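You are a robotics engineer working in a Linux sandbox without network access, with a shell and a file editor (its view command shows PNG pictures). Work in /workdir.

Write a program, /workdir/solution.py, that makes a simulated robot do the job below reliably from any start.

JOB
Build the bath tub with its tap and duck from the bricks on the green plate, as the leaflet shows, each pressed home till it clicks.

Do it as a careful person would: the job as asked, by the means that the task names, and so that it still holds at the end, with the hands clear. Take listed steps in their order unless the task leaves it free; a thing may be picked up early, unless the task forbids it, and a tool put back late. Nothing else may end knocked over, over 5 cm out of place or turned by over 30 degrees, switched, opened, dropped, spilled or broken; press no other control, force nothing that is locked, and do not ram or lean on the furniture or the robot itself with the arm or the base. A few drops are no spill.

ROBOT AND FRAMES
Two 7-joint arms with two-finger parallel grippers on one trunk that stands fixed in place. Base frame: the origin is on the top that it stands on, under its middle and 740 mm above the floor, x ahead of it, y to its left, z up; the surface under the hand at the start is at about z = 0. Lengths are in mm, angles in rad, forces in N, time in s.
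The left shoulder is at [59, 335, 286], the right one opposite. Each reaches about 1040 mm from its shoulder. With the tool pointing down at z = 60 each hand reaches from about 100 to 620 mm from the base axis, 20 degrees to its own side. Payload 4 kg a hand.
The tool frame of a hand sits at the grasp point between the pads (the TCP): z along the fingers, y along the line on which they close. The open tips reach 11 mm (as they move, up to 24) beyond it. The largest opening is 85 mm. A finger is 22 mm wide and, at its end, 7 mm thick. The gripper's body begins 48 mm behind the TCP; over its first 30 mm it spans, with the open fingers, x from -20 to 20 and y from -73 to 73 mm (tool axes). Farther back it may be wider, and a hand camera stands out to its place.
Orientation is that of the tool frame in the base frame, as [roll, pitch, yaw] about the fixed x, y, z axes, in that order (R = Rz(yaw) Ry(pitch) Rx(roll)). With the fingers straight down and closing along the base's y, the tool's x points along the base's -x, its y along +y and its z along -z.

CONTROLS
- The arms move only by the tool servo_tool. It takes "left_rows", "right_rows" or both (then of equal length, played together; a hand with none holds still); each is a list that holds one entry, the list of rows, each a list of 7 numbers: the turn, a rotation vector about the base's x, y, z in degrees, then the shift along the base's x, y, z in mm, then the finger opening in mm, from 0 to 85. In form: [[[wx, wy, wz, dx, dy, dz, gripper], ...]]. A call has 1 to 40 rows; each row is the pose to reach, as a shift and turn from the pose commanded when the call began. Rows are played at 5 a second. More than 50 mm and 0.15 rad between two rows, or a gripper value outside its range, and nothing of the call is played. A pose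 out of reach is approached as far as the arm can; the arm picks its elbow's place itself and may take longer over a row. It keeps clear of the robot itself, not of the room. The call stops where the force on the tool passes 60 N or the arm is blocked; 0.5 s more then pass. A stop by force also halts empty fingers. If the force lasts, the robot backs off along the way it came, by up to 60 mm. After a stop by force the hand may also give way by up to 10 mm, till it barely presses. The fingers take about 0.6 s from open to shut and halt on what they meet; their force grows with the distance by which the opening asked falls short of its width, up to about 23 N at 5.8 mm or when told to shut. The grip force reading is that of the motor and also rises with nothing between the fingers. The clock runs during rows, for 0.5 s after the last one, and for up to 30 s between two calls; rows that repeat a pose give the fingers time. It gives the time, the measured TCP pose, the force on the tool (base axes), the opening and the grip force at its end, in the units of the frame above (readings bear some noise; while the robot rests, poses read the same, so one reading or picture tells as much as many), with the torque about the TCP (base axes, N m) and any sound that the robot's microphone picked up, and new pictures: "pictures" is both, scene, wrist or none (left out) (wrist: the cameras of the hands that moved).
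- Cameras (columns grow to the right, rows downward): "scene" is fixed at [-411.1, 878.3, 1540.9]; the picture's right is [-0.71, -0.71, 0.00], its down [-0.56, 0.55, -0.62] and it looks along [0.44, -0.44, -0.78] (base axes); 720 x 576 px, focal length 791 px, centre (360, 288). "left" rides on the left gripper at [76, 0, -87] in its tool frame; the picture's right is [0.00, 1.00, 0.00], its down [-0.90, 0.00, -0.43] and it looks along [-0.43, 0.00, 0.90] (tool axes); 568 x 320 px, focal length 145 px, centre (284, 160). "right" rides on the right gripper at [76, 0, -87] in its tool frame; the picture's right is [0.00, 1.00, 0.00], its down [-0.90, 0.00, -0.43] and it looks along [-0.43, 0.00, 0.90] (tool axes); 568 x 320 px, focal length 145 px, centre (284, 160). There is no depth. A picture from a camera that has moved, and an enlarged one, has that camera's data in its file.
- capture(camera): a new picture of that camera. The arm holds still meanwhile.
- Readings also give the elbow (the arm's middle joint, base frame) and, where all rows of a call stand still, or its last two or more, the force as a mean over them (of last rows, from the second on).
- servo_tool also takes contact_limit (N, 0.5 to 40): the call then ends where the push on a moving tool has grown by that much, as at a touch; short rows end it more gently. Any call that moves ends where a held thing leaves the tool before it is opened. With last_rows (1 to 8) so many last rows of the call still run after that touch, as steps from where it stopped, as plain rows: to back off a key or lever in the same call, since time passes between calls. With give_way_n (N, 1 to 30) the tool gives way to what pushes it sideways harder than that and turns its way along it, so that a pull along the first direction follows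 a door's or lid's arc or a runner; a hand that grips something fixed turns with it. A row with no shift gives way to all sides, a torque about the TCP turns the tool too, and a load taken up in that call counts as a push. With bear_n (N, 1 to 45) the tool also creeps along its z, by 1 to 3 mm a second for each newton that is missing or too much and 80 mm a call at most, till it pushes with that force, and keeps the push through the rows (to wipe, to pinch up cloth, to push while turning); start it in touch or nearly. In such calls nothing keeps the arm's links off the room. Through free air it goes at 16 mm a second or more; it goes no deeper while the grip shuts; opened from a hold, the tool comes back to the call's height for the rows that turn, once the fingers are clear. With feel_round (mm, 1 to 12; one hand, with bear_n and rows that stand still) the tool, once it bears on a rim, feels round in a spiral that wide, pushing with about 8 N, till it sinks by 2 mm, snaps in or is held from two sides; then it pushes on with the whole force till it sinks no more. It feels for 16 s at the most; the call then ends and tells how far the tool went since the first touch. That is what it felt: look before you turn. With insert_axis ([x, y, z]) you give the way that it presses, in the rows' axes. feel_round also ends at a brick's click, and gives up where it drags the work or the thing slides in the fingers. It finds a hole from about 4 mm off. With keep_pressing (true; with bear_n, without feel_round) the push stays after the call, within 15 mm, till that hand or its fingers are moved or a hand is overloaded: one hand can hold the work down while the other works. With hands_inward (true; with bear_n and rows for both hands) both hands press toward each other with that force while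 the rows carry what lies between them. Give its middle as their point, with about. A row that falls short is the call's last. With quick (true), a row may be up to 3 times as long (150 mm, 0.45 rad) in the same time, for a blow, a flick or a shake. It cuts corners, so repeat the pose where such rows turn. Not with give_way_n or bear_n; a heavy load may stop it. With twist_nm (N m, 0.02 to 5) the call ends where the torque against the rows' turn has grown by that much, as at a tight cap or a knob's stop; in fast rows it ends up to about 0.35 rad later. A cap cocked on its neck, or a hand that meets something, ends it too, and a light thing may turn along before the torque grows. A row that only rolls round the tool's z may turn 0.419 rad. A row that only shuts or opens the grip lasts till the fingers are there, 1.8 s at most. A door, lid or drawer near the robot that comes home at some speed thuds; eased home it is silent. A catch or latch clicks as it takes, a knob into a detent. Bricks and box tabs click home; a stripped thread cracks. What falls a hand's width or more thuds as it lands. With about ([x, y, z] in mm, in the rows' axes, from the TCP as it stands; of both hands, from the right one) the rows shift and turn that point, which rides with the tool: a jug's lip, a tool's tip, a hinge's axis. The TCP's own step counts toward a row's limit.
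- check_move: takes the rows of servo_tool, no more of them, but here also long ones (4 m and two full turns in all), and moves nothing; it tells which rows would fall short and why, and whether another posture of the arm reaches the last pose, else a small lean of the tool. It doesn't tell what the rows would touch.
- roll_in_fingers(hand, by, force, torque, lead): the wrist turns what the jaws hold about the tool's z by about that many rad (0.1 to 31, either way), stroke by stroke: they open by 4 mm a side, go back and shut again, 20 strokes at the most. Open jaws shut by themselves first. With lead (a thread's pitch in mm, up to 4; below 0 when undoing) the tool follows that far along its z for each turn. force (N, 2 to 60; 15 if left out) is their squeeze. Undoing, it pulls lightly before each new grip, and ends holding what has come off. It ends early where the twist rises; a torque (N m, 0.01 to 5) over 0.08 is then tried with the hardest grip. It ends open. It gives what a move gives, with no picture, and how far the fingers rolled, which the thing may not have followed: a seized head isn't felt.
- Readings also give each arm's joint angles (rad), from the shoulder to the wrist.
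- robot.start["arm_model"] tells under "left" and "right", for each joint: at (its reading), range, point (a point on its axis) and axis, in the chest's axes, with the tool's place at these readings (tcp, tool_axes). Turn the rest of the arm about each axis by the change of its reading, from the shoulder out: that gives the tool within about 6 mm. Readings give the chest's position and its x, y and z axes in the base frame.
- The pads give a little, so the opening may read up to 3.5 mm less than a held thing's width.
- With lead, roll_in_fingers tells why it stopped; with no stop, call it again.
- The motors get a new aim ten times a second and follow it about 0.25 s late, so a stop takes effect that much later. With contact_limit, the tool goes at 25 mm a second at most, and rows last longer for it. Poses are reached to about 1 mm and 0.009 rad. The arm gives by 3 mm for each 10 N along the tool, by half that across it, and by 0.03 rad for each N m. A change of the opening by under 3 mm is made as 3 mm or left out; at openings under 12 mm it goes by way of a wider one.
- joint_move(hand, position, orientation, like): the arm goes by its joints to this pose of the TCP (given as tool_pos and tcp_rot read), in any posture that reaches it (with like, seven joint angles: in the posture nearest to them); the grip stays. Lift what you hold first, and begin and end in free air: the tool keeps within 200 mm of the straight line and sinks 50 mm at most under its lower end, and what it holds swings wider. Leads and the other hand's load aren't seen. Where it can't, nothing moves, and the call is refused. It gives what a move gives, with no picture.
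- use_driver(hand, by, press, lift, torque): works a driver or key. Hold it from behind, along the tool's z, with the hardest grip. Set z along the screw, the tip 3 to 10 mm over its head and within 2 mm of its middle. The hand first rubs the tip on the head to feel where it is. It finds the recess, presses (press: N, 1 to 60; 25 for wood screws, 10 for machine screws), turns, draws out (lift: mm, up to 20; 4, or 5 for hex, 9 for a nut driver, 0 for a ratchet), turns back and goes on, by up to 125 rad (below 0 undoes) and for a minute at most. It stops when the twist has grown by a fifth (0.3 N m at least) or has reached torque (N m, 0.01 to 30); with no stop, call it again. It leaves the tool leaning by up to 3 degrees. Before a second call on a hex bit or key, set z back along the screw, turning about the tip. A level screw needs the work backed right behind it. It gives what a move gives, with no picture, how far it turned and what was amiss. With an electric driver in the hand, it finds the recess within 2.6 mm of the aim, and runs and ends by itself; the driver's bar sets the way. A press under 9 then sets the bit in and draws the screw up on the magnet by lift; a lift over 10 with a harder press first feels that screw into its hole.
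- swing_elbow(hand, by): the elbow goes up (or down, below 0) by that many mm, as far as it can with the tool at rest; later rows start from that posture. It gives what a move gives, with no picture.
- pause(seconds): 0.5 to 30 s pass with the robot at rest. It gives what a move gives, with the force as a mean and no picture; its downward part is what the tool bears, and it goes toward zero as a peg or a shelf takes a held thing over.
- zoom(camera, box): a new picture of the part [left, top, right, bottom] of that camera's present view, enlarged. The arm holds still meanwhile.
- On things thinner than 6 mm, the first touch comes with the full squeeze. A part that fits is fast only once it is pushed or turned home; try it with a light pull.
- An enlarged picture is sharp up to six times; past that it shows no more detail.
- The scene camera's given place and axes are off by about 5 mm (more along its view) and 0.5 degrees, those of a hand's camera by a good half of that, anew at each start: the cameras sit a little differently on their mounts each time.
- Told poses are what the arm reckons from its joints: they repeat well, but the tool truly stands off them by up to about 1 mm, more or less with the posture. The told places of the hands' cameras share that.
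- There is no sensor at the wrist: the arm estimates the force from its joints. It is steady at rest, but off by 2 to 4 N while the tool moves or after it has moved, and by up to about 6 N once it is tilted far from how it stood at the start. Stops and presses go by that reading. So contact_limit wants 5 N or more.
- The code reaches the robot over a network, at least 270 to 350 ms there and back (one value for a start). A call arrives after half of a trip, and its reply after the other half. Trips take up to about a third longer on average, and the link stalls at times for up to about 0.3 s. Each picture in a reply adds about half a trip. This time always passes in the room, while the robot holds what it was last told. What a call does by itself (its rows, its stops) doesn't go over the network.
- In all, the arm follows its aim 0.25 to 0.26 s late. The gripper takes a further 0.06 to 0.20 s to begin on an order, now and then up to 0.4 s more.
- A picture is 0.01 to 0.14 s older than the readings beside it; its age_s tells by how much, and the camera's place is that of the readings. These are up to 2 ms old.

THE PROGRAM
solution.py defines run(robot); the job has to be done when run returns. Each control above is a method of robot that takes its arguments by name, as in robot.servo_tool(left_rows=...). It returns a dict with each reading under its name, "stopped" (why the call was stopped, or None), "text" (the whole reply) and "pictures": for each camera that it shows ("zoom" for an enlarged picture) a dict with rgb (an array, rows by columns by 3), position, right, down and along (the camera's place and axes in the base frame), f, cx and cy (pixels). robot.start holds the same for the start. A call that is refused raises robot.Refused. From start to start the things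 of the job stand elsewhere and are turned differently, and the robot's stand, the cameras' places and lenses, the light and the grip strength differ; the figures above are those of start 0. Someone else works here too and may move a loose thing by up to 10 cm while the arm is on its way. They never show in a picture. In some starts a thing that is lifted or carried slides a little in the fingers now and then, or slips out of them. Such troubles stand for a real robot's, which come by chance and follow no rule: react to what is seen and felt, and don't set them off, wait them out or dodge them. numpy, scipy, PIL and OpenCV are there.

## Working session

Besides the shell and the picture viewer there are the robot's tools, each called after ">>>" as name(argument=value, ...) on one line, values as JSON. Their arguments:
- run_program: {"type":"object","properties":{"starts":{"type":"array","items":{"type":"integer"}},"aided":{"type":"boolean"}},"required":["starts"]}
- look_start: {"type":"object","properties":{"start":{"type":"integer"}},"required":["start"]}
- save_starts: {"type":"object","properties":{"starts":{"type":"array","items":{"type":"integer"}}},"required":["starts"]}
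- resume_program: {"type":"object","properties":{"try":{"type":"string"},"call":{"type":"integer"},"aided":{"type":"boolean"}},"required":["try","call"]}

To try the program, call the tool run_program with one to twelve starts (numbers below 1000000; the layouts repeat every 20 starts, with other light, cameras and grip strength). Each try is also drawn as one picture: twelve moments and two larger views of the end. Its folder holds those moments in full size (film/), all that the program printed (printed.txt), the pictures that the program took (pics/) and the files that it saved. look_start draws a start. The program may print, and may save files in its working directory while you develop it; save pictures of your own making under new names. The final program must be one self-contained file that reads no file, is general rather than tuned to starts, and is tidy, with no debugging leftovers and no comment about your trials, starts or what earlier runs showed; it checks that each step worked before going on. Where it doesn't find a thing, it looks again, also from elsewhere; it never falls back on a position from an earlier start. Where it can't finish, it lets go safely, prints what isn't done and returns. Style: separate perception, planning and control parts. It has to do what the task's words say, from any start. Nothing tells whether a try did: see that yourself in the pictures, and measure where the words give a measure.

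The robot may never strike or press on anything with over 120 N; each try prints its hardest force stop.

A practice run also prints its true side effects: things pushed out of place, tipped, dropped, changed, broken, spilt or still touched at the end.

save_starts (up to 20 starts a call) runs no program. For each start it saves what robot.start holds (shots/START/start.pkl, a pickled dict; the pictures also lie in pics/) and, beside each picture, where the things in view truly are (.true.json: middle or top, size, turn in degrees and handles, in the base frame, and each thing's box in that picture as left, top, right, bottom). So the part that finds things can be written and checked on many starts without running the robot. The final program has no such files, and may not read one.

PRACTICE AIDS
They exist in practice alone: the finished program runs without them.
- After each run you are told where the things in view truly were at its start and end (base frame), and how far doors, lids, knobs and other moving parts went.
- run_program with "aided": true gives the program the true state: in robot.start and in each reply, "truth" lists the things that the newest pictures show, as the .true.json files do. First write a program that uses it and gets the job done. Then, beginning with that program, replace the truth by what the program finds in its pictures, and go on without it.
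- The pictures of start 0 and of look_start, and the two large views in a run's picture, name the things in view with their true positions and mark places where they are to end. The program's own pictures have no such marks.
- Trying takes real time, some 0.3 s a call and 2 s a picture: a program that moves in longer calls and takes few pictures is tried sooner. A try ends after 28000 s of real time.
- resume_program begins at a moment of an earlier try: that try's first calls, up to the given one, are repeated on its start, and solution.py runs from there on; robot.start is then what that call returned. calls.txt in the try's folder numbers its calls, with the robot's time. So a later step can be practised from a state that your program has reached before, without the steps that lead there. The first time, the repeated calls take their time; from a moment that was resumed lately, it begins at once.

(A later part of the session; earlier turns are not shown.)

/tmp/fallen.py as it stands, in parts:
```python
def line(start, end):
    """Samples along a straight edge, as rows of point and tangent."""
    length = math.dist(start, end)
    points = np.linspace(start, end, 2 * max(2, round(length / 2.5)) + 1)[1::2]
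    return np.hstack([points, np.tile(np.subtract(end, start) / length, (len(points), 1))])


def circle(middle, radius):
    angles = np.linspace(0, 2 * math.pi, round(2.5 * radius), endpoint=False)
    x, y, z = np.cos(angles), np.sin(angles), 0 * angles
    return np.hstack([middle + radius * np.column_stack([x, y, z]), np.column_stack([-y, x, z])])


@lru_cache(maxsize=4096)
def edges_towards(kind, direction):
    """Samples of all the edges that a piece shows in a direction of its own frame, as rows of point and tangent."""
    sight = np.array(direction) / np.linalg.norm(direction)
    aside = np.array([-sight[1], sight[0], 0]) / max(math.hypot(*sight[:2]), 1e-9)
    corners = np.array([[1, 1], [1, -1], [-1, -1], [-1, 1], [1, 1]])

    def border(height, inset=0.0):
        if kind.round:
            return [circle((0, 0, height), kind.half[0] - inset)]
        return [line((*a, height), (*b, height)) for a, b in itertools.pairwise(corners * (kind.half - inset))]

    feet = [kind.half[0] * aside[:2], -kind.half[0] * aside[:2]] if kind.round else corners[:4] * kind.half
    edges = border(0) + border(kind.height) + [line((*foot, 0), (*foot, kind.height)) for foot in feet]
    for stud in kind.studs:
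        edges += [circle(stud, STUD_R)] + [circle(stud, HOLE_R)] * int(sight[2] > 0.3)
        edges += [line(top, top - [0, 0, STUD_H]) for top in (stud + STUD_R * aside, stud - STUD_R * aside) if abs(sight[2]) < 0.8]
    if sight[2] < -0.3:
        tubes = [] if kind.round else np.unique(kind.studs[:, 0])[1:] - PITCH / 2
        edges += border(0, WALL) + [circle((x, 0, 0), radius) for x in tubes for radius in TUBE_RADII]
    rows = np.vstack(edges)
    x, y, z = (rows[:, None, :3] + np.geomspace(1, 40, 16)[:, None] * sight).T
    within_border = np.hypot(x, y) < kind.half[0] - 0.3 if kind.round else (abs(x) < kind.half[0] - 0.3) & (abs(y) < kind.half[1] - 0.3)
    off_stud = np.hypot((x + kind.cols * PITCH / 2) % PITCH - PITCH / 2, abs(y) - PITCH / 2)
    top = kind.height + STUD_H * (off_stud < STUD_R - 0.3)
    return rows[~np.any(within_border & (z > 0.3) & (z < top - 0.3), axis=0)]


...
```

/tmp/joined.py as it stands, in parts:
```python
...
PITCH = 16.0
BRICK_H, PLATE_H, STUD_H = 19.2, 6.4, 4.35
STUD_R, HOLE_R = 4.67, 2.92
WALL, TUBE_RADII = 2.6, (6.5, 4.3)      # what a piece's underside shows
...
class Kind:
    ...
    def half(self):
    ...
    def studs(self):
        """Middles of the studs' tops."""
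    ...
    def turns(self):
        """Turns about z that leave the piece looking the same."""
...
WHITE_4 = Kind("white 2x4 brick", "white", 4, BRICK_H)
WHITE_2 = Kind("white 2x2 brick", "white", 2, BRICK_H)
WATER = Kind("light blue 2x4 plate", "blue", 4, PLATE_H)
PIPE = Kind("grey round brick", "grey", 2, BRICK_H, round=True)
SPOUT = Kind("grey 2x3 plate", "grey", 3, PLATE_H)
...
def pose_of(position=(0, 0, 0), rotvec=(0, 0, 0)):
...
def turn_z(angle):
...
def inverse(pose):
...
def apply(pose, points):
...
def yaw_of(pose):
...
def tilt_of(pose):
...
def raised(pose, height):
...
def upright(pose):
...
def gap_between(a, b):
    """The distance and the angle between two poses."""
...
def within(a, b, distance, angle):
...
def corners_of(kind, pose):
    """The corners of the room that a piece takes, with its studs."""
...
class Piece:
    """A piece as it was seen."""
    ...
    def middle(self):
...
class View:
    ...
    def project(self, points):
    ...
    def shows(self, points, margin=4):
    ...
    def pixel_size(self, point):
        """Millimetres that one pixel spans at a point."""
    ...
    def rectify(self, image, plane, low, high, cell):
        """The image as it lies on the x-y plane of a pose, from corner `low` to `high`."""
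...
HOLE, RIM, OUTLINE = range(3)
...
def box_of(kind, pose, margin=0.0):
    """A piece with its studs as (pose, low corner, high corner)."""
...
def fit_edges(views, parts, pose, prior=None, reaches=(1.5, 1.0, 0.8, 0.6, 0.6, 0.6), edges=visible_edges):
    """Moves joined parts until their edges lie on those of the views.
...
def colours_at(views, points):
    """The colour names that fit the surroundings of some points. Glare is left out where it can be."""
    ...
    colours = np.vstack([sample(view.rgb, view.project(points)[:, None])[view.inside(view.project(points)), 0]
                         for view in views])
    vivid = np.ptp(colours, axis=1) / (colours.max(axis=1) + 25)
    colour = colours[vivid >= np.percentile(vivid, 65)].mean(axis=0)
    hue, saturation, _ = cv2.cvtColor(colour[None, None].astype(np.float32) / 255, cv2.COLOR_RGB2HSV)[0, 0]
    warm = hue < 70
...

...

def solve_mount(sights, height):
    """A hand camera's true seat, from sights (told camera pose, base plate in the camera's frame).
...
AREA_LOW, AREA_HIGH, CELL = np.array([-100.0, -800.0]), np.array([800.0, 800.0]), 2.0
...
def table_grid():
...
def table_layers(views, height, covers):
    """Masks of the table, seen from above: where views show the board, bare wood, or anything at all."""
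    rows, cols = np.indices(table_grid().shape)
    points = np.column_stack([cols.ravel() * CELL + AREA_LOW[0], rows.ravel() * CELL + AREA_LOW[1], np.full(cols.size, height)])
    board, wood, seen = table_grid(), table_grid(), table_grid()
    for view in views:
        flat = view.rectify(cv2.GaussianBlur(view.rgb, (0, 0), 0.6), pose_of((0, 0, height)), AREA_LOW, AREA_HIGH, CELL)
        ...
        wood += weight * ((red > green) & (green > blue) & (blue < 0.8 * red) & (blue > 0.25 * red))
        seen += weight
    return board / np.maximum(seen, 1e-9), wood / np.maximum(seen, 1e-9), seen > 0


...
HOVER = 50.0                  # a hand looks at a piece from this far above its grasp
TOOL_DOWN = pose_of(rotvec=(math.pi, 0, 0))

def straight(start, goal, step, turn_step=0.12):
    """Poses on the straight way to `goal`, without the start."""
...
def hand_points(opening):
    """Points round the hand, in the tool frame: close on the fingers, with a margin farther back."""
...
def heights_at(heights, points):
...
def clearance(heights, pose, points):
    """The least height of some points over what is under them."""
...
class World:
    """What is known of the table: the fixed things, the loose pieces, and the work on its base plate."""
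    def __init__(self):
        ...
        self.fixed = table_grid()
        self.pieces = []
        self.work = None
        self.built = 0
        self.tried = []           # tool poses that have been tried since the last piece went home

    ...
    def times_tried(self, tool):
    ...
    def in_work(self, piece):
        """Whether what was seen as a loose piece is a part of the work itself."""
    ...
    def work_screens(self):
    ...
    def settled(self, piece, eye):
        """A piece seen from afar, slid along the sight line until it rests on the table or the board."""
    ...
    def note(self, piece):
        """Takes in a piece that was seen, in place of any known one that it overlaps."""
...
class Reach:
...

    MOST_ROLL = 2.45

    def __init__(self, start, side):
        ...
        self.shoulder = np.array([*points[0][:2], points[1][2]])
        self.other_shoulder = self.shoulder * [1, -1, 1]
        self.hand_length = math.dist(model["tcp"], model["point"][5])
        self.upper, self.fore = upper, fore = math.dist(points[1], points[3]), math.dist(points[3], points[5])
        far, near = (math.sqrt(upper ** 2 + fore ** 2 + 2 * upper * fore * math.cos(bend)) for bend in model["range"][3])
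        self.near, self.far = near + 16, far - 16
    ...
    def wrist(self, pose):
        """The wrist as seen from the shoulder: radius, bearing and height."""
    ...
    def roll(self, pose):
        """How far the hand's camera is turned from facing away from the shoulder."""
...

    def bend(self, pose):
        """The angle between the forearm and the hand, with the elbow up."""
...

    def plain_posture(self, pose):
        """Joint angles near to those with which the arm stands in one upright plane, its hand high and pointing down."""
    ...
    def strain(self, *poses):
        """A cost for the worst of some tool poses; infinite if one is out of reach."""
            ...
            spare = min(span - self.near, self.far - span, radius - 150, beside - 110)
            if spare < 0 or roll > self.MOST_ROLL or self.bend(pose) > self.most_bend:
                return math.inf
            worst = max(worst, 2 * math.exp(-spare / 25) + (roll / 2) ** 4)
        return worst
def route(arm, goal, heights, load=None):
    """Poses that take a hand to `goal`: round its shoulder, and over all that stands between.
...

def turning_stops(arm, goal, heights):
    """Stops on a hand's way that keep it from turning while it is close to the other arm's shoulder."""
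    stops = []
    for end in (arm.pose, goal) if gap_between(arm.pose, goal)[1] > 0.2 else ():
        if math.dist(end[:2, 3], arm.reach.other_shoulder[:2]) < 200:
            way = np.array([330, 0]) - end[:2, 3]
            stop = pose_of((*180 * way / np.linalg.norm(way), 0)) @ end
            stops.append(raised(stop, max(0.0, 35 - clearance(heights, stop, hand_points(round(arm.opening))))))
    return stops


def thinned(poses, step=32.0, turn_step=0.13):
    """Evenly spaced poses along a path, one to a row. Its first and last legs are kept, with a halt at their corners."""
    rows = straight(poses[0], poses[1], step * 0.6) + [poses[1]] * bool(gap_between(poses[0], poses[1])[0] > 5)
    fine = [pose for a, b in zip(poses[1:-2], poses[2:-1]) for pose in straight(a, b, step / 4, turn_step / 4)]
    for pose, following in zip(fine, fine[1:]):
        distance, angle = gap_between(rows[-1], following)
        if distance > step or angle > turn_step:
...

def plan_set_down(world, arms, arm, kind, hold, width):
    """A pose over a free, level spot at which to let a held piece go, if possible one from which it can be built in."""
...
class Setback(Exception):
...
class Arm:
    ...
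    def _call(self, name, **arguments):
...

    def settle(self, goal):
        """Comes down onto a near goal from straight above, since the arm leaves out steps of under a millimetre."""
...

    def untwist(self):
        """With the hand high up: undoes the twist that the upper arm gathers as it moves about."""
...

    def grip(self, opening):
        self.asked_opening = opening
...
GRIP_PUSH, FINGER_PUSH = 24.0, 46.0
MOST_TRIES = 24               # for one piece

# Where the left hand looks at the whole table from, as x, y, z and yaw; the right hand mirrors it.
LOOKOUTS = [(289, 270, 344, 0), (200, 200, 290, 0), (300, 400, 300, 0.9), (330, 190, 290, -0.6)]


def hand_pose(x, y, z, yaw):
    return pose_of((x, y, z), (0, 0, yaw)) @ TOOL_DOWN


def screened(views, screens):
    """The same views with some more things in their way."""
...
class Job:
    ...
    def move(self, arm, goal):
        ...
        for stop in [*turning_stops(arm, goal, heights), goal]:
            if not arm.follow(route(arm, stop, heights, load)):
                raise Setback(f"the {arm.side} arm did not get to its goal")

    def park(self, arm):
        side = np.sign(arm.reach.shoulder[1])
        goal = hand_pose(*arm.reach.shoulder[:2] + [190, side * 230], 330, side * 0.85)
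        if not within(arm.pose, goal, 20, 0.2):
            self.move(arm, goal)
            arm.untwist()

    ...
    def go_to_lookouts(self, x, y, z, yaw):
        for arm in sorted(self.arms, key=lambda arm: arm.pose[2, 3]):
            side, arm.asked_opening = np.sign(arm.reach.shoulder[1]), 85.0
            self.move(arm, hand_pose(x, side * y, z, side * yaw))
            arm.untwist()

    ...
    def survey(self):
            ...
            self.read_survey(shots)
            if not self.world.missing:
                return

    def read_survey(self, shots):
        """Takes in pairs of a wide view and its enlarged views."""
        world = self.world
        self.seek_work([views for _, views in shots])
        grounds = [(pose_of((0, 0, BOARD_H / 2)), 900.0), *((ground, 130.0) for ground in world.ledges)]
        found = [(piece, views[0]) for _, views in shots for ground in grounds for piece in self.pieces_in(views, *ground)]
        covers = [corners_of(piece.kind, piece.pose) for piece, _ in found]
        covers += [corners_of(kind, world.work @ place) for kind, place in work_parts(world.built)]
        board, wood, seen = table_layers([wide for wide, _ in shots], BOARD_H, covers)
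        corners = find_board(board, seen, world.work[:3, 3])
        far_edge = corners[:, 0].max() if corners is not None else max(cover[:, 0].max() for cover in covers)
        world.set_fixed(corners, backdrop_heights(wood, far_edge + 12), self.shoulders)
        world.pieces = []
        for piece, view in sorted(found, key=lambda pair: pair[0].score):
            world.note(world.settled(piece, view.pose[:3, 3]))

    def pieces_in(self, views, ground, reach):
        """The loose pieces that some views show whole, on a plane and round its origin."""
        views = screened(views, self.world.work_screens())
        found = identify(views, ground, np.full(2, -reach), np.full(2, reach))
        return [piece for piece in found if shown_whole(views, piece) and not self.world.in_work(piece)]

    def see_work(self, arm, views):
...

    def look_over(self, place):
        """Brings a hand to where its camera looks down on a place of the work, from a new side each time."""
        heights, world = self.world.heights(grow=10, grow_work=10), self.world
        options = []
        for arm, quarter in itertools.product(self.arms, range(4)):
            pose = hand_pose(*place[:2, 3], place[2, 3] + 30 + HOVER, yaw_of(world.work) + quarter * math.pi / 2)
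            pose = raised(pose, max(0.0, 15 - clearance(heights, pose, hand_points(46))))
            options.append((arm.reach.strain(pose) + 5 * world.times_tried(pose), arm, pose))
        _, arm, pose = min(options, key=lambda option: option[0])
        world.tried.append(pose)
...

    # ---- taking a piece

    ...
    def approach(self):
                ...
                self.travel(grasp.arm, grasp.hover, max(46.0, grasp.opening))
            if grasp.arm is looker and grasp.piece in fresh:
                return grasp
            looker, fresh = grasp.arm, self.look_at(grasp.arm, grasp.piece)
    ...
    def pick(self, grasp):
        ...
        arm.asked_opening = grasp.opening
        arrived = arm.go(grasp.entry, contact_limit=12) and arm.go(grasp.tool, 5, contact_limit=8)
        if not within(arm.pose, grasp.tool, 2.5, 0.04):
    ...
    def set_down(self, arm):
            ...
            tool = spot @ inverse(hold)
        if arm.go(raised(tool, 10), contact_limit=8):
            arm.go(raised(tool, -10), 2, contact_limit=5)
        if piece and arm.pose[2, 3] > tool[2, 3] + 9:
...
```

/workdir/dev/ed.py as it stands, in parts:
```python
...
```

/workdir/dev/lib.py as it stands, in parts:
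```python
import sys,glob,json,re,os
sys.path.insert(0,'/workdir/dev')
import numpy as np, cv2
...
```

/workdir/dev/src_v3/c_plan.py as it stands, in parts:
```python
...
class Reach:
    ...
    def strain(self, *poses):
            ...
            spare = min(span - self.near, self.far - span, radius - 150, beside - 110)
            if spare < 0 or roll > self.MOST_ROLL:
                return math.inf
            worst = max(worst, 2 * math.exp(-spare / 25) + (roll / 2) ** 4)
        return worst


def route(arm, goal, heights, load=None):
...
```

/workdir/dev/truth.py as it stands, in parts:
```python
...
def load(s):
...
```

```bash
cd /workdir; rm /tmp/fallen.py; cat > /tmp/e3.py <<'EOF'
import sys; sys.path.insert(0,'/workdir/dev')
from ed import *
sub('b_vision','''                         for view in views])
    vivid =''','''                         for view in views])
    if not len(colours):
        return set()
    vivid =''')
sub('b_vision','def solve_mount(sights, height):','''def line(start, end):
    """Samples along a straight edge, as rows of point and tangent."""
    length = math.dist(start, end)
    points = np.linspace(start, end, 2 * max(2, round(length / 2.5)) + 1)[1::2]
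    return np.hstack([points, np.tile(np.subtract(end, start) / length, (len(points), 1))])


def circle(middle, radius):
    """The same along a level circle."""
    angles = np.linspace(0, 2 * math.pi, round(2.5 * radius), endpoint=False)
    x, y, z = np.cos(angles), np.sin(angles), np.zeros(len(angles))
    return np.hstack([middle + radius * np.column_stack([x, y, z]), np.column_stack([-y, x, z])])


def inside_piece(kind, points, margin=0.3):
    x, y, z = np.moveaxis(points, -1, 0)
    border = np.hypot(x, y) - kind.half[0] if kind.round else np.maximum(abs(x) - kind.half[0], abs(y) - kind.half[1])
    off_stud = np.hypot((x + kind.cols * PITCH / 2) % PITCH - PITCH / 2, abs(y) - PITCH / 2)
    return (border < -margin) & (z > margin) & (z < kind.height + STUD_H * (off_stud < STUD_R - margin) - margin)


@lru_cache(maxsize=4096)
def edges_towards(kind, direction):
    """Samples of all the edges that a piece shows in a direction of its own frame."""
    sight = np.array(direction) / np.linalg.norm(direction)
    flanks = np.outer([1, -1], [-sight[1], sight[0]]) / max(math.hypot(*sight[:2]), 1e-9)
    corners = np.array([[1, 1], [1, -1], [-1, -1], [-1, 1]])

    def border(height, inset=0.0):
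        if kind.round:
            return [circle((0, 0, height), kind.half[0] - inset)]
        ends = corners * (kind.half - inset)
        return [line((*a, height), (*b, height)) for a, b in zip(ends, np.roll(ends, 1, axis=0))]

    edges = border(0) + border(kind.height)
    edges += [line((*foot, 0), (*foot, kind.height)) for foot in kind.half * (flanks if kind.round else corners)]
    for stud in kind.studs:
        edges += [circle(stud, radius) for radius in ((STUD_R, HOLE_R) if sight[2] > 0.3 else (STUD_R,))]
        if abs(sight[2]) < 0.8:
            edges += [line((*foot, kind.height), (*foot, stud[2])) for foot in stud[:2] + STUD_R * flanks]
    if sight[2] < -0.3:
        tubes = [] if kind.round else np.unique(kind.studs[:, 0])[1:] - PITCH / 2
        edges += border(0, WALL) + [circle((x, 0, 0), radius) for x in tubes for radius in TUBE_RADII]
    rows = np.vstack(edges)
    return rows[~inside_piece(kind, rows[:, None, :3] + np.geomspace(1, 40, 16)[:, None] * sight).any(axis=1)]


def edges_facing(view, kind, pose):
    sight = apply(inverse(pose), view.pose[:3, 3]) - [0, 0, kind.height / 2]
    return edges_towards(kind, tuple(np.round(12 * sight / np.linalg.norm(sight))))


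def fallen_edges(view, parts, pose):
    """Like visible_edges, for a single piece that may lie any way up."""
    rows = edges_facing(view, parts[0][0], pose)
    rows = rows[view.shows(apply(pose, rows[:, :3]))]
    across = np.cross(rows[:, 3:], pose[:3, :3].T @ view.pose[:3, 2])
    return np.column_stack([rows, across, across, np.full(len(rows), OUTLINE)])


def resting_poses(kind, spot):
    """The poses in which a piece can lie over a spot on the ground, on a face or on an edge."""
    tilts = np.linspace(0, math.pi, 13)
    spins = np.arange(0, kind.turns[1] - 0.01, math.pi / (8 if kind.round else 2))
    yaws = np.linspace(0, 2 * math.pi, round(1.6 * np.linalg.norm(kind.half)), endpoint=False)
    for tilt, spin, yaw in itertools.product(tilts, spins, yaws):
        turn = turn_z(yaw) @ pose_of(rotvec=(tilt, 0, 0)) @ turn_z(spin)
        corners = corners_of(kind, turn)
        yield pose_of(spot - [*corners[:, :2].mean(axis=0), corners[:, 2].min()]) @ turn


class EdgeMap:
    """How clearly views from one place show edges of each slant, on a level square with a cell to a millimetre."""

    SLANTS, SLIDE, REACH = 8, 64, 170

    def __init__(self, views, middle):
        self.view, self.middle = views[0], middle
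        steps = np.arange(-self.REACH, self.REACH + 1)
        points = middle + np.stack(np.meshgrid(steps, steps, [0]), axis=-1).reshape(-1, 3)
        self.layers = np.zeros((self.SLANTS, len(steps), len(steps)), np.float32)
        for view in views:
            across, down, noise = view.edges
            shown = view.shows(points).reshape(len(steps), -1)
            blur = 1.5 / view.pixel_size(middle)
            for slant, layer in enumerate(self.layers):
                cos, sin = math.cos(slant * math.pi / self.SLANTS), math.sin(slant * math.pi / self.SLANTS)
                strength = np.maximum(0, (abs(down * cos - across * sin) - abs(across * cos + down * sin))[..., 1:].max(axis=2))
                clear = cv2.dilate(strength ** 2 / (strength ** 2 + (4 * noise) ** 2), np.ones((round(blur) | 1,) * 2))
                clear = cv2.GaussianBlur(clear, (0, 0), 0.6 * blur) - 0.7 * cv2.GaussianBlur(clear, (0, 0), 4 * blur) - 0.1
                layer[shown] = view.rectify(clear, pose_of(middle), steps[[0, 0]], steps[[-1, -1]], 1.0)[shown]

    def cells_under(self, points):
        """Where the sight lines to some points pass through the square."""
        eye = self.view.pose[:3, 3]
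        flat = eye + (points - eye) * ((self.middle[2] - eye[2]) / (points[:, 2:] - eye[2]))
        return np.round(flat - self.middle).astype(int)[:, :2]

    def scores(self, kind, pose, span, rises):
        """How well a piece's edges are borne out if it is raised by each of `rises`, and slid by up to `span` along y and x."""
        rows = edges_facing(self.view, kind, pose)
        points = apply(pose, rows[:, :3])
        tangent = self.view.project(apply(pose, rows[:, :3] + rows[:, 3:])) - self.view.project(points)
        slants = np.round(np.arctan2(tangent[:, 1], tangent[:, 0]) * self.SLANTS / math.pi).astype(int) % self.SLANTS
        room, size = self.REACH - self.SLIDE, 2 * self.SLIDE + 1
        score = np.zeros((size, size), np.float32)
        for slant, (x, y) in zip(slants, np.clip(self.cells_under(points), -room, room) + room):
            score += self.layers[slant, y:y + size, x:x + size]
        room, size = self.SLIDE - span, 2 * span + 1
        drifts = np.clip(self.cells_under(self.middle + np.outer(rises, [0, 0, 1])), -room, room) + room
        return np.array([score[y:y + size, x:x + size] for x, y in drifts])


def find_fallen(looks, kind, spot):
    """A piece that lies any way up near a spot on the ground, in looks from different sides; or None."""
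    span, rises = 44, np.arange(-4, 22, 2)
    maps = [EdgeMap(views, spot + [0, 0, 15]) for views in looks]
    guesses = []
    for pose in resting_poses(kind, spot):
        scores = sum(edge_map.scores(kind, pose, span, rises) for edge_map in maps)
        level, y, x = np.unravel_index(scores.argmax(), scores.shape)
        guesses.append((scores.max(), pose_of((x - span, y - span, rises[level])) @ pose))
    views = [view for look in looks for view in look]
    core = np.column_stack([np.unique(kind.studs[:, 0]) / 2, np.zeros(kind.cols), np.full(kind.cols, kind.height / 2)])
    likely = (pose for _, pose in sorted(guesses, key=lambda guess: -guess[0]) if kind.colour in colours_at(views, apply(pose, core)))
    fits = [fit_edges(views, [(kind, np.eye(4))], pose, None, (3, 2.5, 2, 1.5, 1.2, 1, 0.8, 0.8, 0.8), fallen_edges)
            for pose in itertools.islice(likely, 16)]
    fit = max(fits, key=lambda one: (one.outline - 0.25) * one.samples, default=None)
    return Piece(kind, fit.pose, fit.outline) if fit and fit.outline > 0.42 and fit.samples > 150 else None


def solve_mount(sights, height):''')
sub('b_vision','''    """Masks of the table, seen from above: where views show the board, bare wood, or anything at all."""''',
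 '''    """Maps of the table, seen from above: where views show the board, bare wood, corners, or anything at all."""''')
sub('b_vision','    board, wood, seen = table_grid(), table_grid(), table_grid()\n','    board, wood, detail, seen = (table_grid() for _ in range(4))\n')
sub('b_vision','''        seen += weight
    return board / np.maximum(seen, 1e-9), wood / np.maximum(seen, 1e-9), seen > 0
''','''        detail += weight * corner_strength(flat, clear)
        seen += weight
    return *(layer / np.maximum(seen, 1e-9) for layer in (board, wood, detail)), seen > 0


def corner_strength(image, mask):
    """How strongly a picture has edges of more than one slant round each cell, within a mask."""
    across, down = (cv2.Sobel(np.log(image + 20), cv2.CV_32F, *order, ksize=3, scale=0.125) * mask[..., None]
                    for order in ((1, 0), (0, 1)))
    xx, yy, xy = (cv2.GaussianBlur((a * b).sum(axis=2), (0, 0), 6) for a, b in ((across, across), (down, down), (across, down)))
    return np.sqrt(np.maximum(0, (xx + yy) / 2 - np.hypot((xx - yy) / 2, xy)))


def odd_spots(detail):
    """The places on the table where something may lie, the likeliest first."""
    rows, cols = np.nonzero((detail >= cv2.dilate(detail, np.ones((31, 31)))) & (detail > 0.035))
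    return (np.column_stack([cols, rows]) * CELL + AREA_LOW)[np.argsort(-detail[rows, cols])]
''')

# planning
between('c_plan','    def bend(self, pose):','    def plain_posture','''    def wrist_angles(self, pose):
        """How the hand stands to the forearm, with the elbow up: the swivel of its bend, the bend, and its own spin."""
        radius, bearing, height = self.wrist(pose)
        span = math.hypot(radius, height)
        slope = math.atan2(height, radius) - math.acos((self.fore ** 2 + span ** 2 - self.upper ** 2) / (2 * self.fore * span))
        forearm = turn_z(bearing) @ pose_of(rotvec=(0, math.pi / 2 - slope, 0))
        hand = forearm[:3, :3].T @ pose[:3, :3]
        return math.atan2(hand[1, 2], hand[0, 2]), math.acos(np.clip(hand[2, 2], -1, 1)), math.atan2(-hand[2, 1], hand[2, 0])

''')
sub('c_plan','''            if spare < 0 or roll > self.MOST_ROLL or self.bend(pose) > self.most_bend:
                return math.inf
''','''            if spare < 0 or roll > self.MOST_ROLL:
                return math.inf
            swivel, bend, spin = self.wrist_angles(pose)
            if abs(swivel) > self.MOST_SWIVEL or abs(spin) > self.MOST_ROLL or not self.LEAST_BEND < bend < self.most_bend:
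                return math.inf
''')
sub('c_plan','    MOST_ROLL = 2.45\n','    MOST_ROLL, MOST_SWIVEL, LEAST_BEND = 2.45, 1.9, 0.35\n')
between('c_plan','def turning_stops(arm, goal, heights):','def thinned','''def turning_stops(arm, goal, heights):
    """Stops on a hand's way that keep it from turning close to the other arm's shoulder, and from going far while it leans."""
    stops = []
    distance, angle = gap_between(arm.pose, goal)
    for end in (arm.pose, goal) if angle > 0.2 else ():
        if math.dist(end[:2, 3], arm.reach.other_shoulder[:2]) < 200:
            way = np.array([330, 0]) - end[:2, 3]
            stop = pose_of((*180 * way / np.linalg.norm(way), 0)) @ end
        elif tilt_of(end) > 0.5 and (distance > 60 or angle > 0.5) and arm.reach.strain(upright(end) @ TOOL_DOWN) < math.inf:
            stop = upright(end) @ TOOL_DOWN
        else:
            continue
        stops.append(raised(stop, max(0.0, 35 - clearance(heights, stop, hand_points(round(arm.opening))))))
    return stops


''')
sub('c_plan','''        self.pieces = []
        self.work = None
''','''        self.pieces = []
        self.spots = []           # where something lies that was not made out
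        self.work = None
''')

# control
between('d_control','    def untwist(self):','    def grip(','''    def _swing_to(self, goal):
        """With the hand high up: goes to a pose by the joints, in the arm's plainest posture."""
        with contextlib.suppress(Setback):
            self._call("joint_move", hand=self.side, position=goal[:3, 3].tolist(), like=self.reach.plain_posture(goal),
                       orientation=Rotation.from_matrix(goal[:3, :3]).as_euler("xyz").tolist())

    def untwist(self):
        """Undoes the twist that the upper arm gathers as it moves about."""
        if abs(self.joints[2]) > 1.0:
            self._swing_to(self.pose)

    def unwind(self):
        """Frees a wrist that has come to the end of its range."""
        if max(abs(self.joints[4]), abs(self.joints[6])) > 2.9:
            self.rise(self.reach.rest[2, 3] - self.pose[2, 3])
            if self.pose[2, 3] > self.reach.rest[2, 3] - 100:
                self._swing_to(self.reach.rest)

''')
sub('d_control','''    def settle(self, goal):''','''    def feel_to(self, goal, step, limit):
        """Goes to a goal unless it touches something. A stop is believed once the next go gets no farther."""
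        for _ in range(4):
            start = self.pose
            if self.go(goal, step, contact_limit=limit):
                return True
            if within(self.pose, start, 2, 0.02):
                break
        return False

    def settle(self, goal):''')
sub('c_plan','''        self.other_shoulder = self.shoulder * [1, -1, 1]
''','''        self.other_shoulder = self.shoulder * [1, -1, 1]
        self.outward = np.sign(self.shoulder[1])
        self.rest = hand_pose(*self.shoulder[:2] + [190, self.outward * 230], 330, self.outward * 0.85)
''')
sub('e_job','''def hand_pose(x, y, z, yaw):
    return pose_of((x, y, z), (0, 0, yaw)) @ TOOL_DOWN


''','')
sub('c_plan','def straight(start, goal','''def hand_pose(x, y, z, yaw):
    return pose_of((x, y, z), (0, 0, yaw)) @ TOOL_DOWN


def straight(start, goal''')

# job
sub('e_job','''            if not arm.follow(route(arm, stop, heights, load)):
''','''            if not arm.follow(route(arm, stop, heights, load)):
                arm.unwind()
''')
sub('e_job','''        side = np.sign(arm.reach.shoulder[1])
        goal = hand_pose(*arm.reach.shoulder[:2] + [190, side * 230], 330, side * 0.85)
        if not within(arm.pose, goal, 20, 0.2):
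            self.move(arm, goal)
''','''        if not within(arm.pose, arm.reach.rest, 20, 0.2):
            self.move(arm, arm.reach.rest)
''')
sub('e_job','''            side, arm.asked_opening = np.sign(arm.reach.shoulder[1]), 85.0
            self.move(arm, hand_pose(x, side * y, z, side * yaw))
''','''            arm.asked_opening = 85.0
            self.move(arm, hand_pose(x, arm.reach.outward * y, z, arm.reach.outward * yaw))
''')
sub('e_job','''            if not self.world.missing:
                return

''','''            if not self.world.missing:
                return
        for spot in self.world.spots:
            if self.world.missing:
                self.inspect(spot)

    def inspect(self, spot):
        """Looks at a spot from two sides for the pieces that are missing, whichever way up they lie."""
        world, arms, looks = self.world, self.arms, []
        known = world.work_screens() + [box_of(piece.kind, piece.pose) for piece in world.pieces]
        top = heights_at(world.heights(grow_work=40), spot)
        while len(looks) < 2:
            lookout = plan_look(world, arms, pose_of((*spot, 0.5 * top + 35)), 85)
            if lookout is None:
                return
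            arm, pose = lookout
            self.travel(arm, pose, 85.0)
            arms, looks = [arm], [*looks, screened(arm.look(), known)]
        for kind in world.missing:
            found = [find_fallen(looks, kind, np.array([*spot, ground])) for ground in np.arange(3, max(4, top), 24)]
            found = [piece for piece in found if piece and not world.in_work(piece)]
            if found:
                world.note(max(found, key=lambda piece: piece.score))

''')
sub('e_job','''        board, wood, seen = table_layers''','''        board, wood, detail, seen = table_layers''')
sub('e_job','''            world.note(world.settled(piece, view.pose[:3, 3]))
''','''            world.note(world.settled(piece, view.pose[:3, 3]))
        on_table = [spot for spot in odd_spots(detail) if NEAR_EDGE < spot[0] < far_edge + 25][:8]
        world.spots = [*on_table[:2], *apply(world.work, [[x, 0, 0] for x in (0, 64, -64)])[:, :2], *on_table[2:]]
''')
sub('e_job','MOST_TRIES = 24               # for one piece\n','MOST_TRIES = 24               # for one piece\nMOST_SEARCHES = 3             # for a piece that is nowhere to be seen\nNEAR_EDGE = 100.0             # of the part of the table that the hands can get at\n')
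between('e_job','    def look_over(self, place):','    # ---- taking a piece','''    def look_over(self, place):
        """Brings a hand to where its camera looks down on a place of the work. Gives that hand's arm."""
        lookout = plan_look(self.world, self.arms, place, 46)
        if lookout is None:
            raise Setback("the work is out of reach")
        self.travel(*lookout, 46.0)
        return lookout[0]

''')
sub('c_plan','def plan_set_down(','''def plan_look(world, arms, place, opening):
    """An arm and a tool pose from which to look down on a place, from a new side each time; or None."""
    heights, options = world.heights(grow=10, grow_work=10), []
    for arm, quarter, rise in itertools.product(arms, range(4), (0, 60, 120)):
        pose = hand_pose(*place[:2, 3], place[2, 3] + 30 + HOVER + rise, yaw_of(place) + quarter * math.pi / 2)
        pose = raised(pose, max(0.0, 15 - clearance(heights, pose, hand_points(opening))))
        cost = arm.reach.strain(pose) + 5 * world.times_tried(pose) + (pose[2, 3] - place[2, 3]) / 20
        if cost < math.inf:
            options.append((cost, arm, pose))
    if not options:
        return None
    _, arm, pose = min(options, key=lambda option: option[0])
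    world.tried.append(pose)
    return arm, pose


def plan_set_down(''')
sub('e_job','''            if grasp.arm is looker and grasp.piece in fresh:
''','''            if grasp.piece.fallen or (grasp.arm is looker and grasp.piece in fresh):
''')
sub('e_job','arrived = arm.go(grasp.entry, contact_limit=12) and arm.go(grasp.tool, 5, contact_limit=8)','arrived = arm.feel_to(grasp.entry, 15, 12) and arm.feel_to(grasp.tool, 5, 8)')
sub('e_job','        if arm.go(raised(tool, 10), contact_limit=8):\n','        if arm.feel_to(raised(tool, 10), 15, 8):\n')
EOF
python /tmp/e3.py && cat > dev/t_fall.py <<'EOF'
exec(open('/workdir/dev/lib.py').read())
import pickle,time
cv2.setNumThreads(1)
rng=np.random.default_rng(1); neg=sys.argv[1]=='neg'
for s in sys.argv[2:]:
    d=pickle.load(open(f'/workdir/runs/020_start{s}/data.pkl','rb')); w=World(); w.work=d['work']; w.built=d['built']
    for i,(t,looks) in enumerate(d['near']):
        if len(looks)<2: continue
        k=kind_of(t); c=np.array(t['centre'],float)
        others=[(pose_of(u['centre']),-np.array([22,22,16.]),np.array([22,22,16.])) for u in d['truth'] if kind_of(u) and (neg or u is not t and u['tilt']<20)]
        looks=[screened([unpack(v) for v in l],w.work_screens()+others) for l in looks]
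        if neg:
            k=[PIPE,WHITE_2,SPOUT,WATER,WHITE_4][i%5]; a=rng.uniform(0,6.3); c=c+[60*math.cos(a),60*math.sin(a),0]
        spot=np.array([*(c[:2]+rng.uniform(-25,25,2)),3.0]); t0=time.time()
        p=find_fallen(looks,k,spot)
        print(s,i,k.name[:18].ljust(18),f"tilt {t['tilt']:.0f} ->",p and f"{math.degrees(math.acos(p.pose[2,2])):.0f} d{np.round(corners_of(k,p.pose).mean(axis=0)-c).astype(int)} z{c[2]:.0f} {p.score:.2f} inwork={w.in_work(p)}",f"{time.time()-t0:.1f}s",flush=True)
EOF
export OMP_NUM_THREADS=1 OPENBLAS_NUM_THREADS=1; (python dev/t_fall.py pos 103 108 > /tmp/o0.txt 2>&1 &  python dev/t_fall.py pos 105 110 113 > /tmp/o1.txt 2>&1; wait); cat /tmp/o0.txt /tmp/o1.txt
```

```text
103 0 pink round brick   tilt 90 -> 91 d[-1 -1 -1] z22 0.63 inwork=False 5.4s
103 1 white 2x8 brick    tilt 90 -> 90 d[-1 -1  0] z22 0.61 inwork=False 20.4s
103 2 white 2x2 brick    tilt 165 -> 165 d[-1  0  0] z20 0.59 inwork=False 2.6s
103 3 white 2x4 brick    tilt 180 -> 180 d[-1 -1  0] z18 0.65 inwork=False 8.1s
103 4 light blue 2x4 pla tilt 180 -> 178 d[ 0 -1  0] z5 0.61 inwork=False 8.0s
103 5 light blue 2x4 pla tilt 180 -> 178 d[-1 -1  0] z11 0.62 inwork=False 7.0s
103 6 grey round brick   tilt 180 -> 179 d[-1 -1 -1] z18 0.57 inwork=False 5.9s
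103 7 grey 2x3 plate     tilt 177 -> 177 d[0 0 1] z12 0.57 inwork=False 5.7s
103 8 yellow 2x3 brick   tilt 180 -> 176 d[1 0 0] z18 0.63 inwork=False 6.1s
103 9 orange 2x3 plate   tilt 180 -> 179 d[0 1 0] z22 0.64 inwork=False 5.6s
103 10 yellow 2x2 brick   tilt 180 -> 178 d[ 0 -1  0] z12 0.65 inwork=False 3.2s
108 0 white 2x4 brick    tilt 90 -> 90 d[ 2  0 -1] z22 0.53 inwork=False 8.4s
108 1 white 2x2 brick    tilt 90 -> 90 d[1 0 0] z16 0.72 inwork=False 3.3s
108 2 white 2x4 brick    tilt 90 -> 90 d[1 0 0] z22 0.64 inwork=False 8.4s
108 3 light blue 2x4 pla tilt 173 -> 175 d[ 1  0 -1] z9 0.64 inwork=False 8.6s
108 4 light blue 2x4 pla tilt 162 -> 161 d[1 0 0] z20 0.67 inwork=False 7.8s
108 5 grey round brick   tilt 180 -> 178 d[ 1  0 -1] z18 0.56 inwork=False 5.9s
108 6 grey 2x3 plate     tilt 180 -> 178 d[1 0 1] z11 0.64 inwork=False 5.7s
108 7 yellow 2x3 brick   tilt 180 -> 180 d[1 0 0] z18 0.64 inwork=False 6.0s
108 8 orange 2x3 plate   tilt 163 -> 162 d[1 0 0] z18 0.60 inwork=False 5.3s
108 9 yellow 2x2 brick   tilt 90 -> 89 d[ 2  0 -1] z16 0.59 inwork=False 2.8s
105 1 white 2x8 brick    tilt 171 -> 171 d[ 0  0 -1] z26 0.63 inwork=False 19.9s
105 2 white 2x4 brick    tilt 180 -> 180 d[ 0 -1  0] z18 0.54 inwork=False 7.1s
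105 3 white 2x2 brick    tilt 90 -> 90 d[1 0 0] z22 0.48 inwork=False 2.5s
105 4 white 2x4 brick    tilt 90 -> 90 d[-1  0 -1] z22 0.61 inwork=False 6.7s
105 5 light blue 2x4 pla tilt 180 -> 179 d[-1 -1  0] z11 0.60 inwork=False 7.2s
105 6 grey 2x3 plate     tilt 180 -> 179 d[-1  0  0] z11 0.54 inwork=False 5.6s
105 7 yellow 2x3 brick   tilt 90 -> 90 d[-1 -1  0] z30 0.53 inwork=False 5.9s
105 8 orange 2x3 plate   tilt 156 -> None 5.7s
105 9 yellow 2x2 brick   tilt 144 -> 142 d[ 0  0 -1] z23 0.61 inwork=False 2.8s
110 0 white 2x2 brick    tilt 90 -> 90 d[0 0 0] z22 0.73 inwork=False 2.9s
110 1 white 2x4 brick    tilt 90 -> 90 d[ 0 -1 -1] z22 0.63 inwork=False 8.4s
110 2 light blue 2x4 pla tilt 165 -> 165 d[ 0 -1  0] z15 0.61 inwork=False 8.9s
110 3 light blue 2x4 pla tilt 180 -> 180 d[0 0 0] z11 0.66 inwork=False 7.8s
110 4 grey round brick   tilt 90 -> 90 d[ 0  0 -1] z16 0.52 inwork=False 5.9s
110 5 grey round brick   tilt 180 -> 179 d[ 0  0 -1] z18 0.56 inwork=False 5.9s
110 6 grey 2x3 plate     tilt 180 -> 179 d[-1  0  0] z11 0.63 inwork=False 6.0s
110 7 yellow 2x3 brick   tilt 180 -> 177 d[-1  0  0] z28 0.62 inwork=False 6.6s
113 0 white 2x4 brick    tilt 180 -> 180 d[ 0  0 -1] z18 0.68 inwork=False 7.6s
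113 1 white 2x2 brick    tilt 176 -> 176 d[0 0 1] z19 0.57 inwork=False 3.0s
113 2 light blue 2x4 pla tilt 128 -> 127 d[0 0 1] z36 0.65 inwork=False 7.8s
113 5 yellow 2x2 brick   tilt 180 -> 180 d[ 0 -1  0] z18 0.54 inwork=False 2.9s
```

```bash
cd /workdir; export OMP_NUM_THREADS=1 OPENBLAS_NUM_THREADS=1; (python dev/t_fall.py neg 103 108 > /tmp/o0.txt 2>&1 &  python dev/t_fall.py neg 105 110 113 > /tmp/o1.txt 2>&1; wait); cat /tmp/o0.txt /tmp/o1.txt | grep -v None; cat /tmp/o0.txt /tmp/o1.txt | grep -c None;  cat > /tmp/t1.py <<'EOF'
exec(open('/workdir/dev/lib.py').read())
import pickle
d=pickle.load(open(f'/workdir/runs/020_start105/data.pkl','rb'))
t,looks=d['near'][8]; looks=[[unpack(v) for v in l] for l in looks]; c=np.array(t['centre'],float)
print(t, colours_at(looks[0]+looks[1],c[None]), colours_at(looks[0],c[None]),colours_at(looks[1],c[None]))
print([ (u['name'],u['centre'],u['tilt']) for u in d['truth'] if math.dist(u['centre'],c)<70])
save([crop(l,c,60,300) for l in looks],2)
EOF
python /tmp/t1.py
```

```text
42
{'name': 'orange two-by-three building plate', 'centre': [354.0, 72.0, 23.0], 'size': [48.0, 32.0, 11.0], 'yaw': -169.0, 'tilt': 156, 'foot_top_z': [6.0, 39.0]} {'orange'} {'orange'} {'orange'}
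[('green base plate', [372.0, 132.0, 11.0], 0), ('white two-by-four brick', [407.0, 42.0, 18.0], 180), ('orange two-by-three building plate', [354.0, 72.0, 23.0], 156), ('yellow two-by-two brick', [394.0, 81.0, 23.0], 144), ('play board', [360.0, 100.0, 3.0], 0)]
```

View /tmp/m0.png

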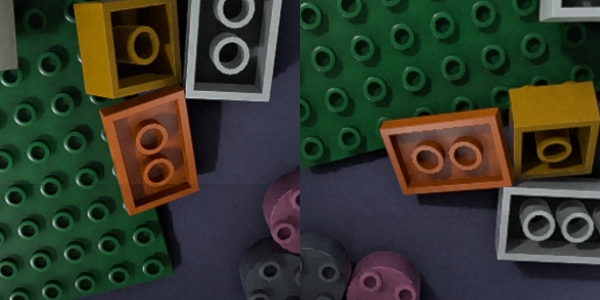

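```bash
cd /workdir; grep -h "     - " runs/01[89]_*/log.txt | awk '{print $NF}' | sort -n | uniq -c | head -30 | tr '\n' ';'; echo; grep -H "     - " runs/01[89]_*/log.txt | awk '$NF<0.5' | cut -c1-150 | head -50
```

```text
      1 0.37;      1 0.38;      1 0.43;      1 0.45;      1 0.52;      2 0.54;      2 0.55;      4 0.56;      1 0.57;      2 0.58;      4 0.59;      6 0.60;      4 0.61;     14 0.62;     18 0.63;     29 0.64;     18 0.65;     24 0.66;     25 0.67;     11 0.68;     14 0.69;     22 0.70;     27 0.71;     37 0.72;     29 0.73;     31 0.74;     41 0.75;     28 0.76;     64 0.77;     50 0.78;
runs/019_start306/log.txt:[427 723s p228]      - grey 2x3 plate [354.3, 24.9, 87.4] yaw58.7 t3.5 0.38
runs/019_start306/log.txt:[623 1104s p398]      - grey 2x3 plate [354.7, 25.3, 88.1] yaw58.6 t3.3 0.37
runs/019_start306/log.txt:[948 1728s p680]      - grey round brick [351.3, 25.6, 85.1] yaw-33.6 t6.9 0.43
runs/019_start306/log.txt:[1016 1862s p738]      - grey round brick [351.9, 25.8, 85.9] yaw147.0 t7.0 0.45
```

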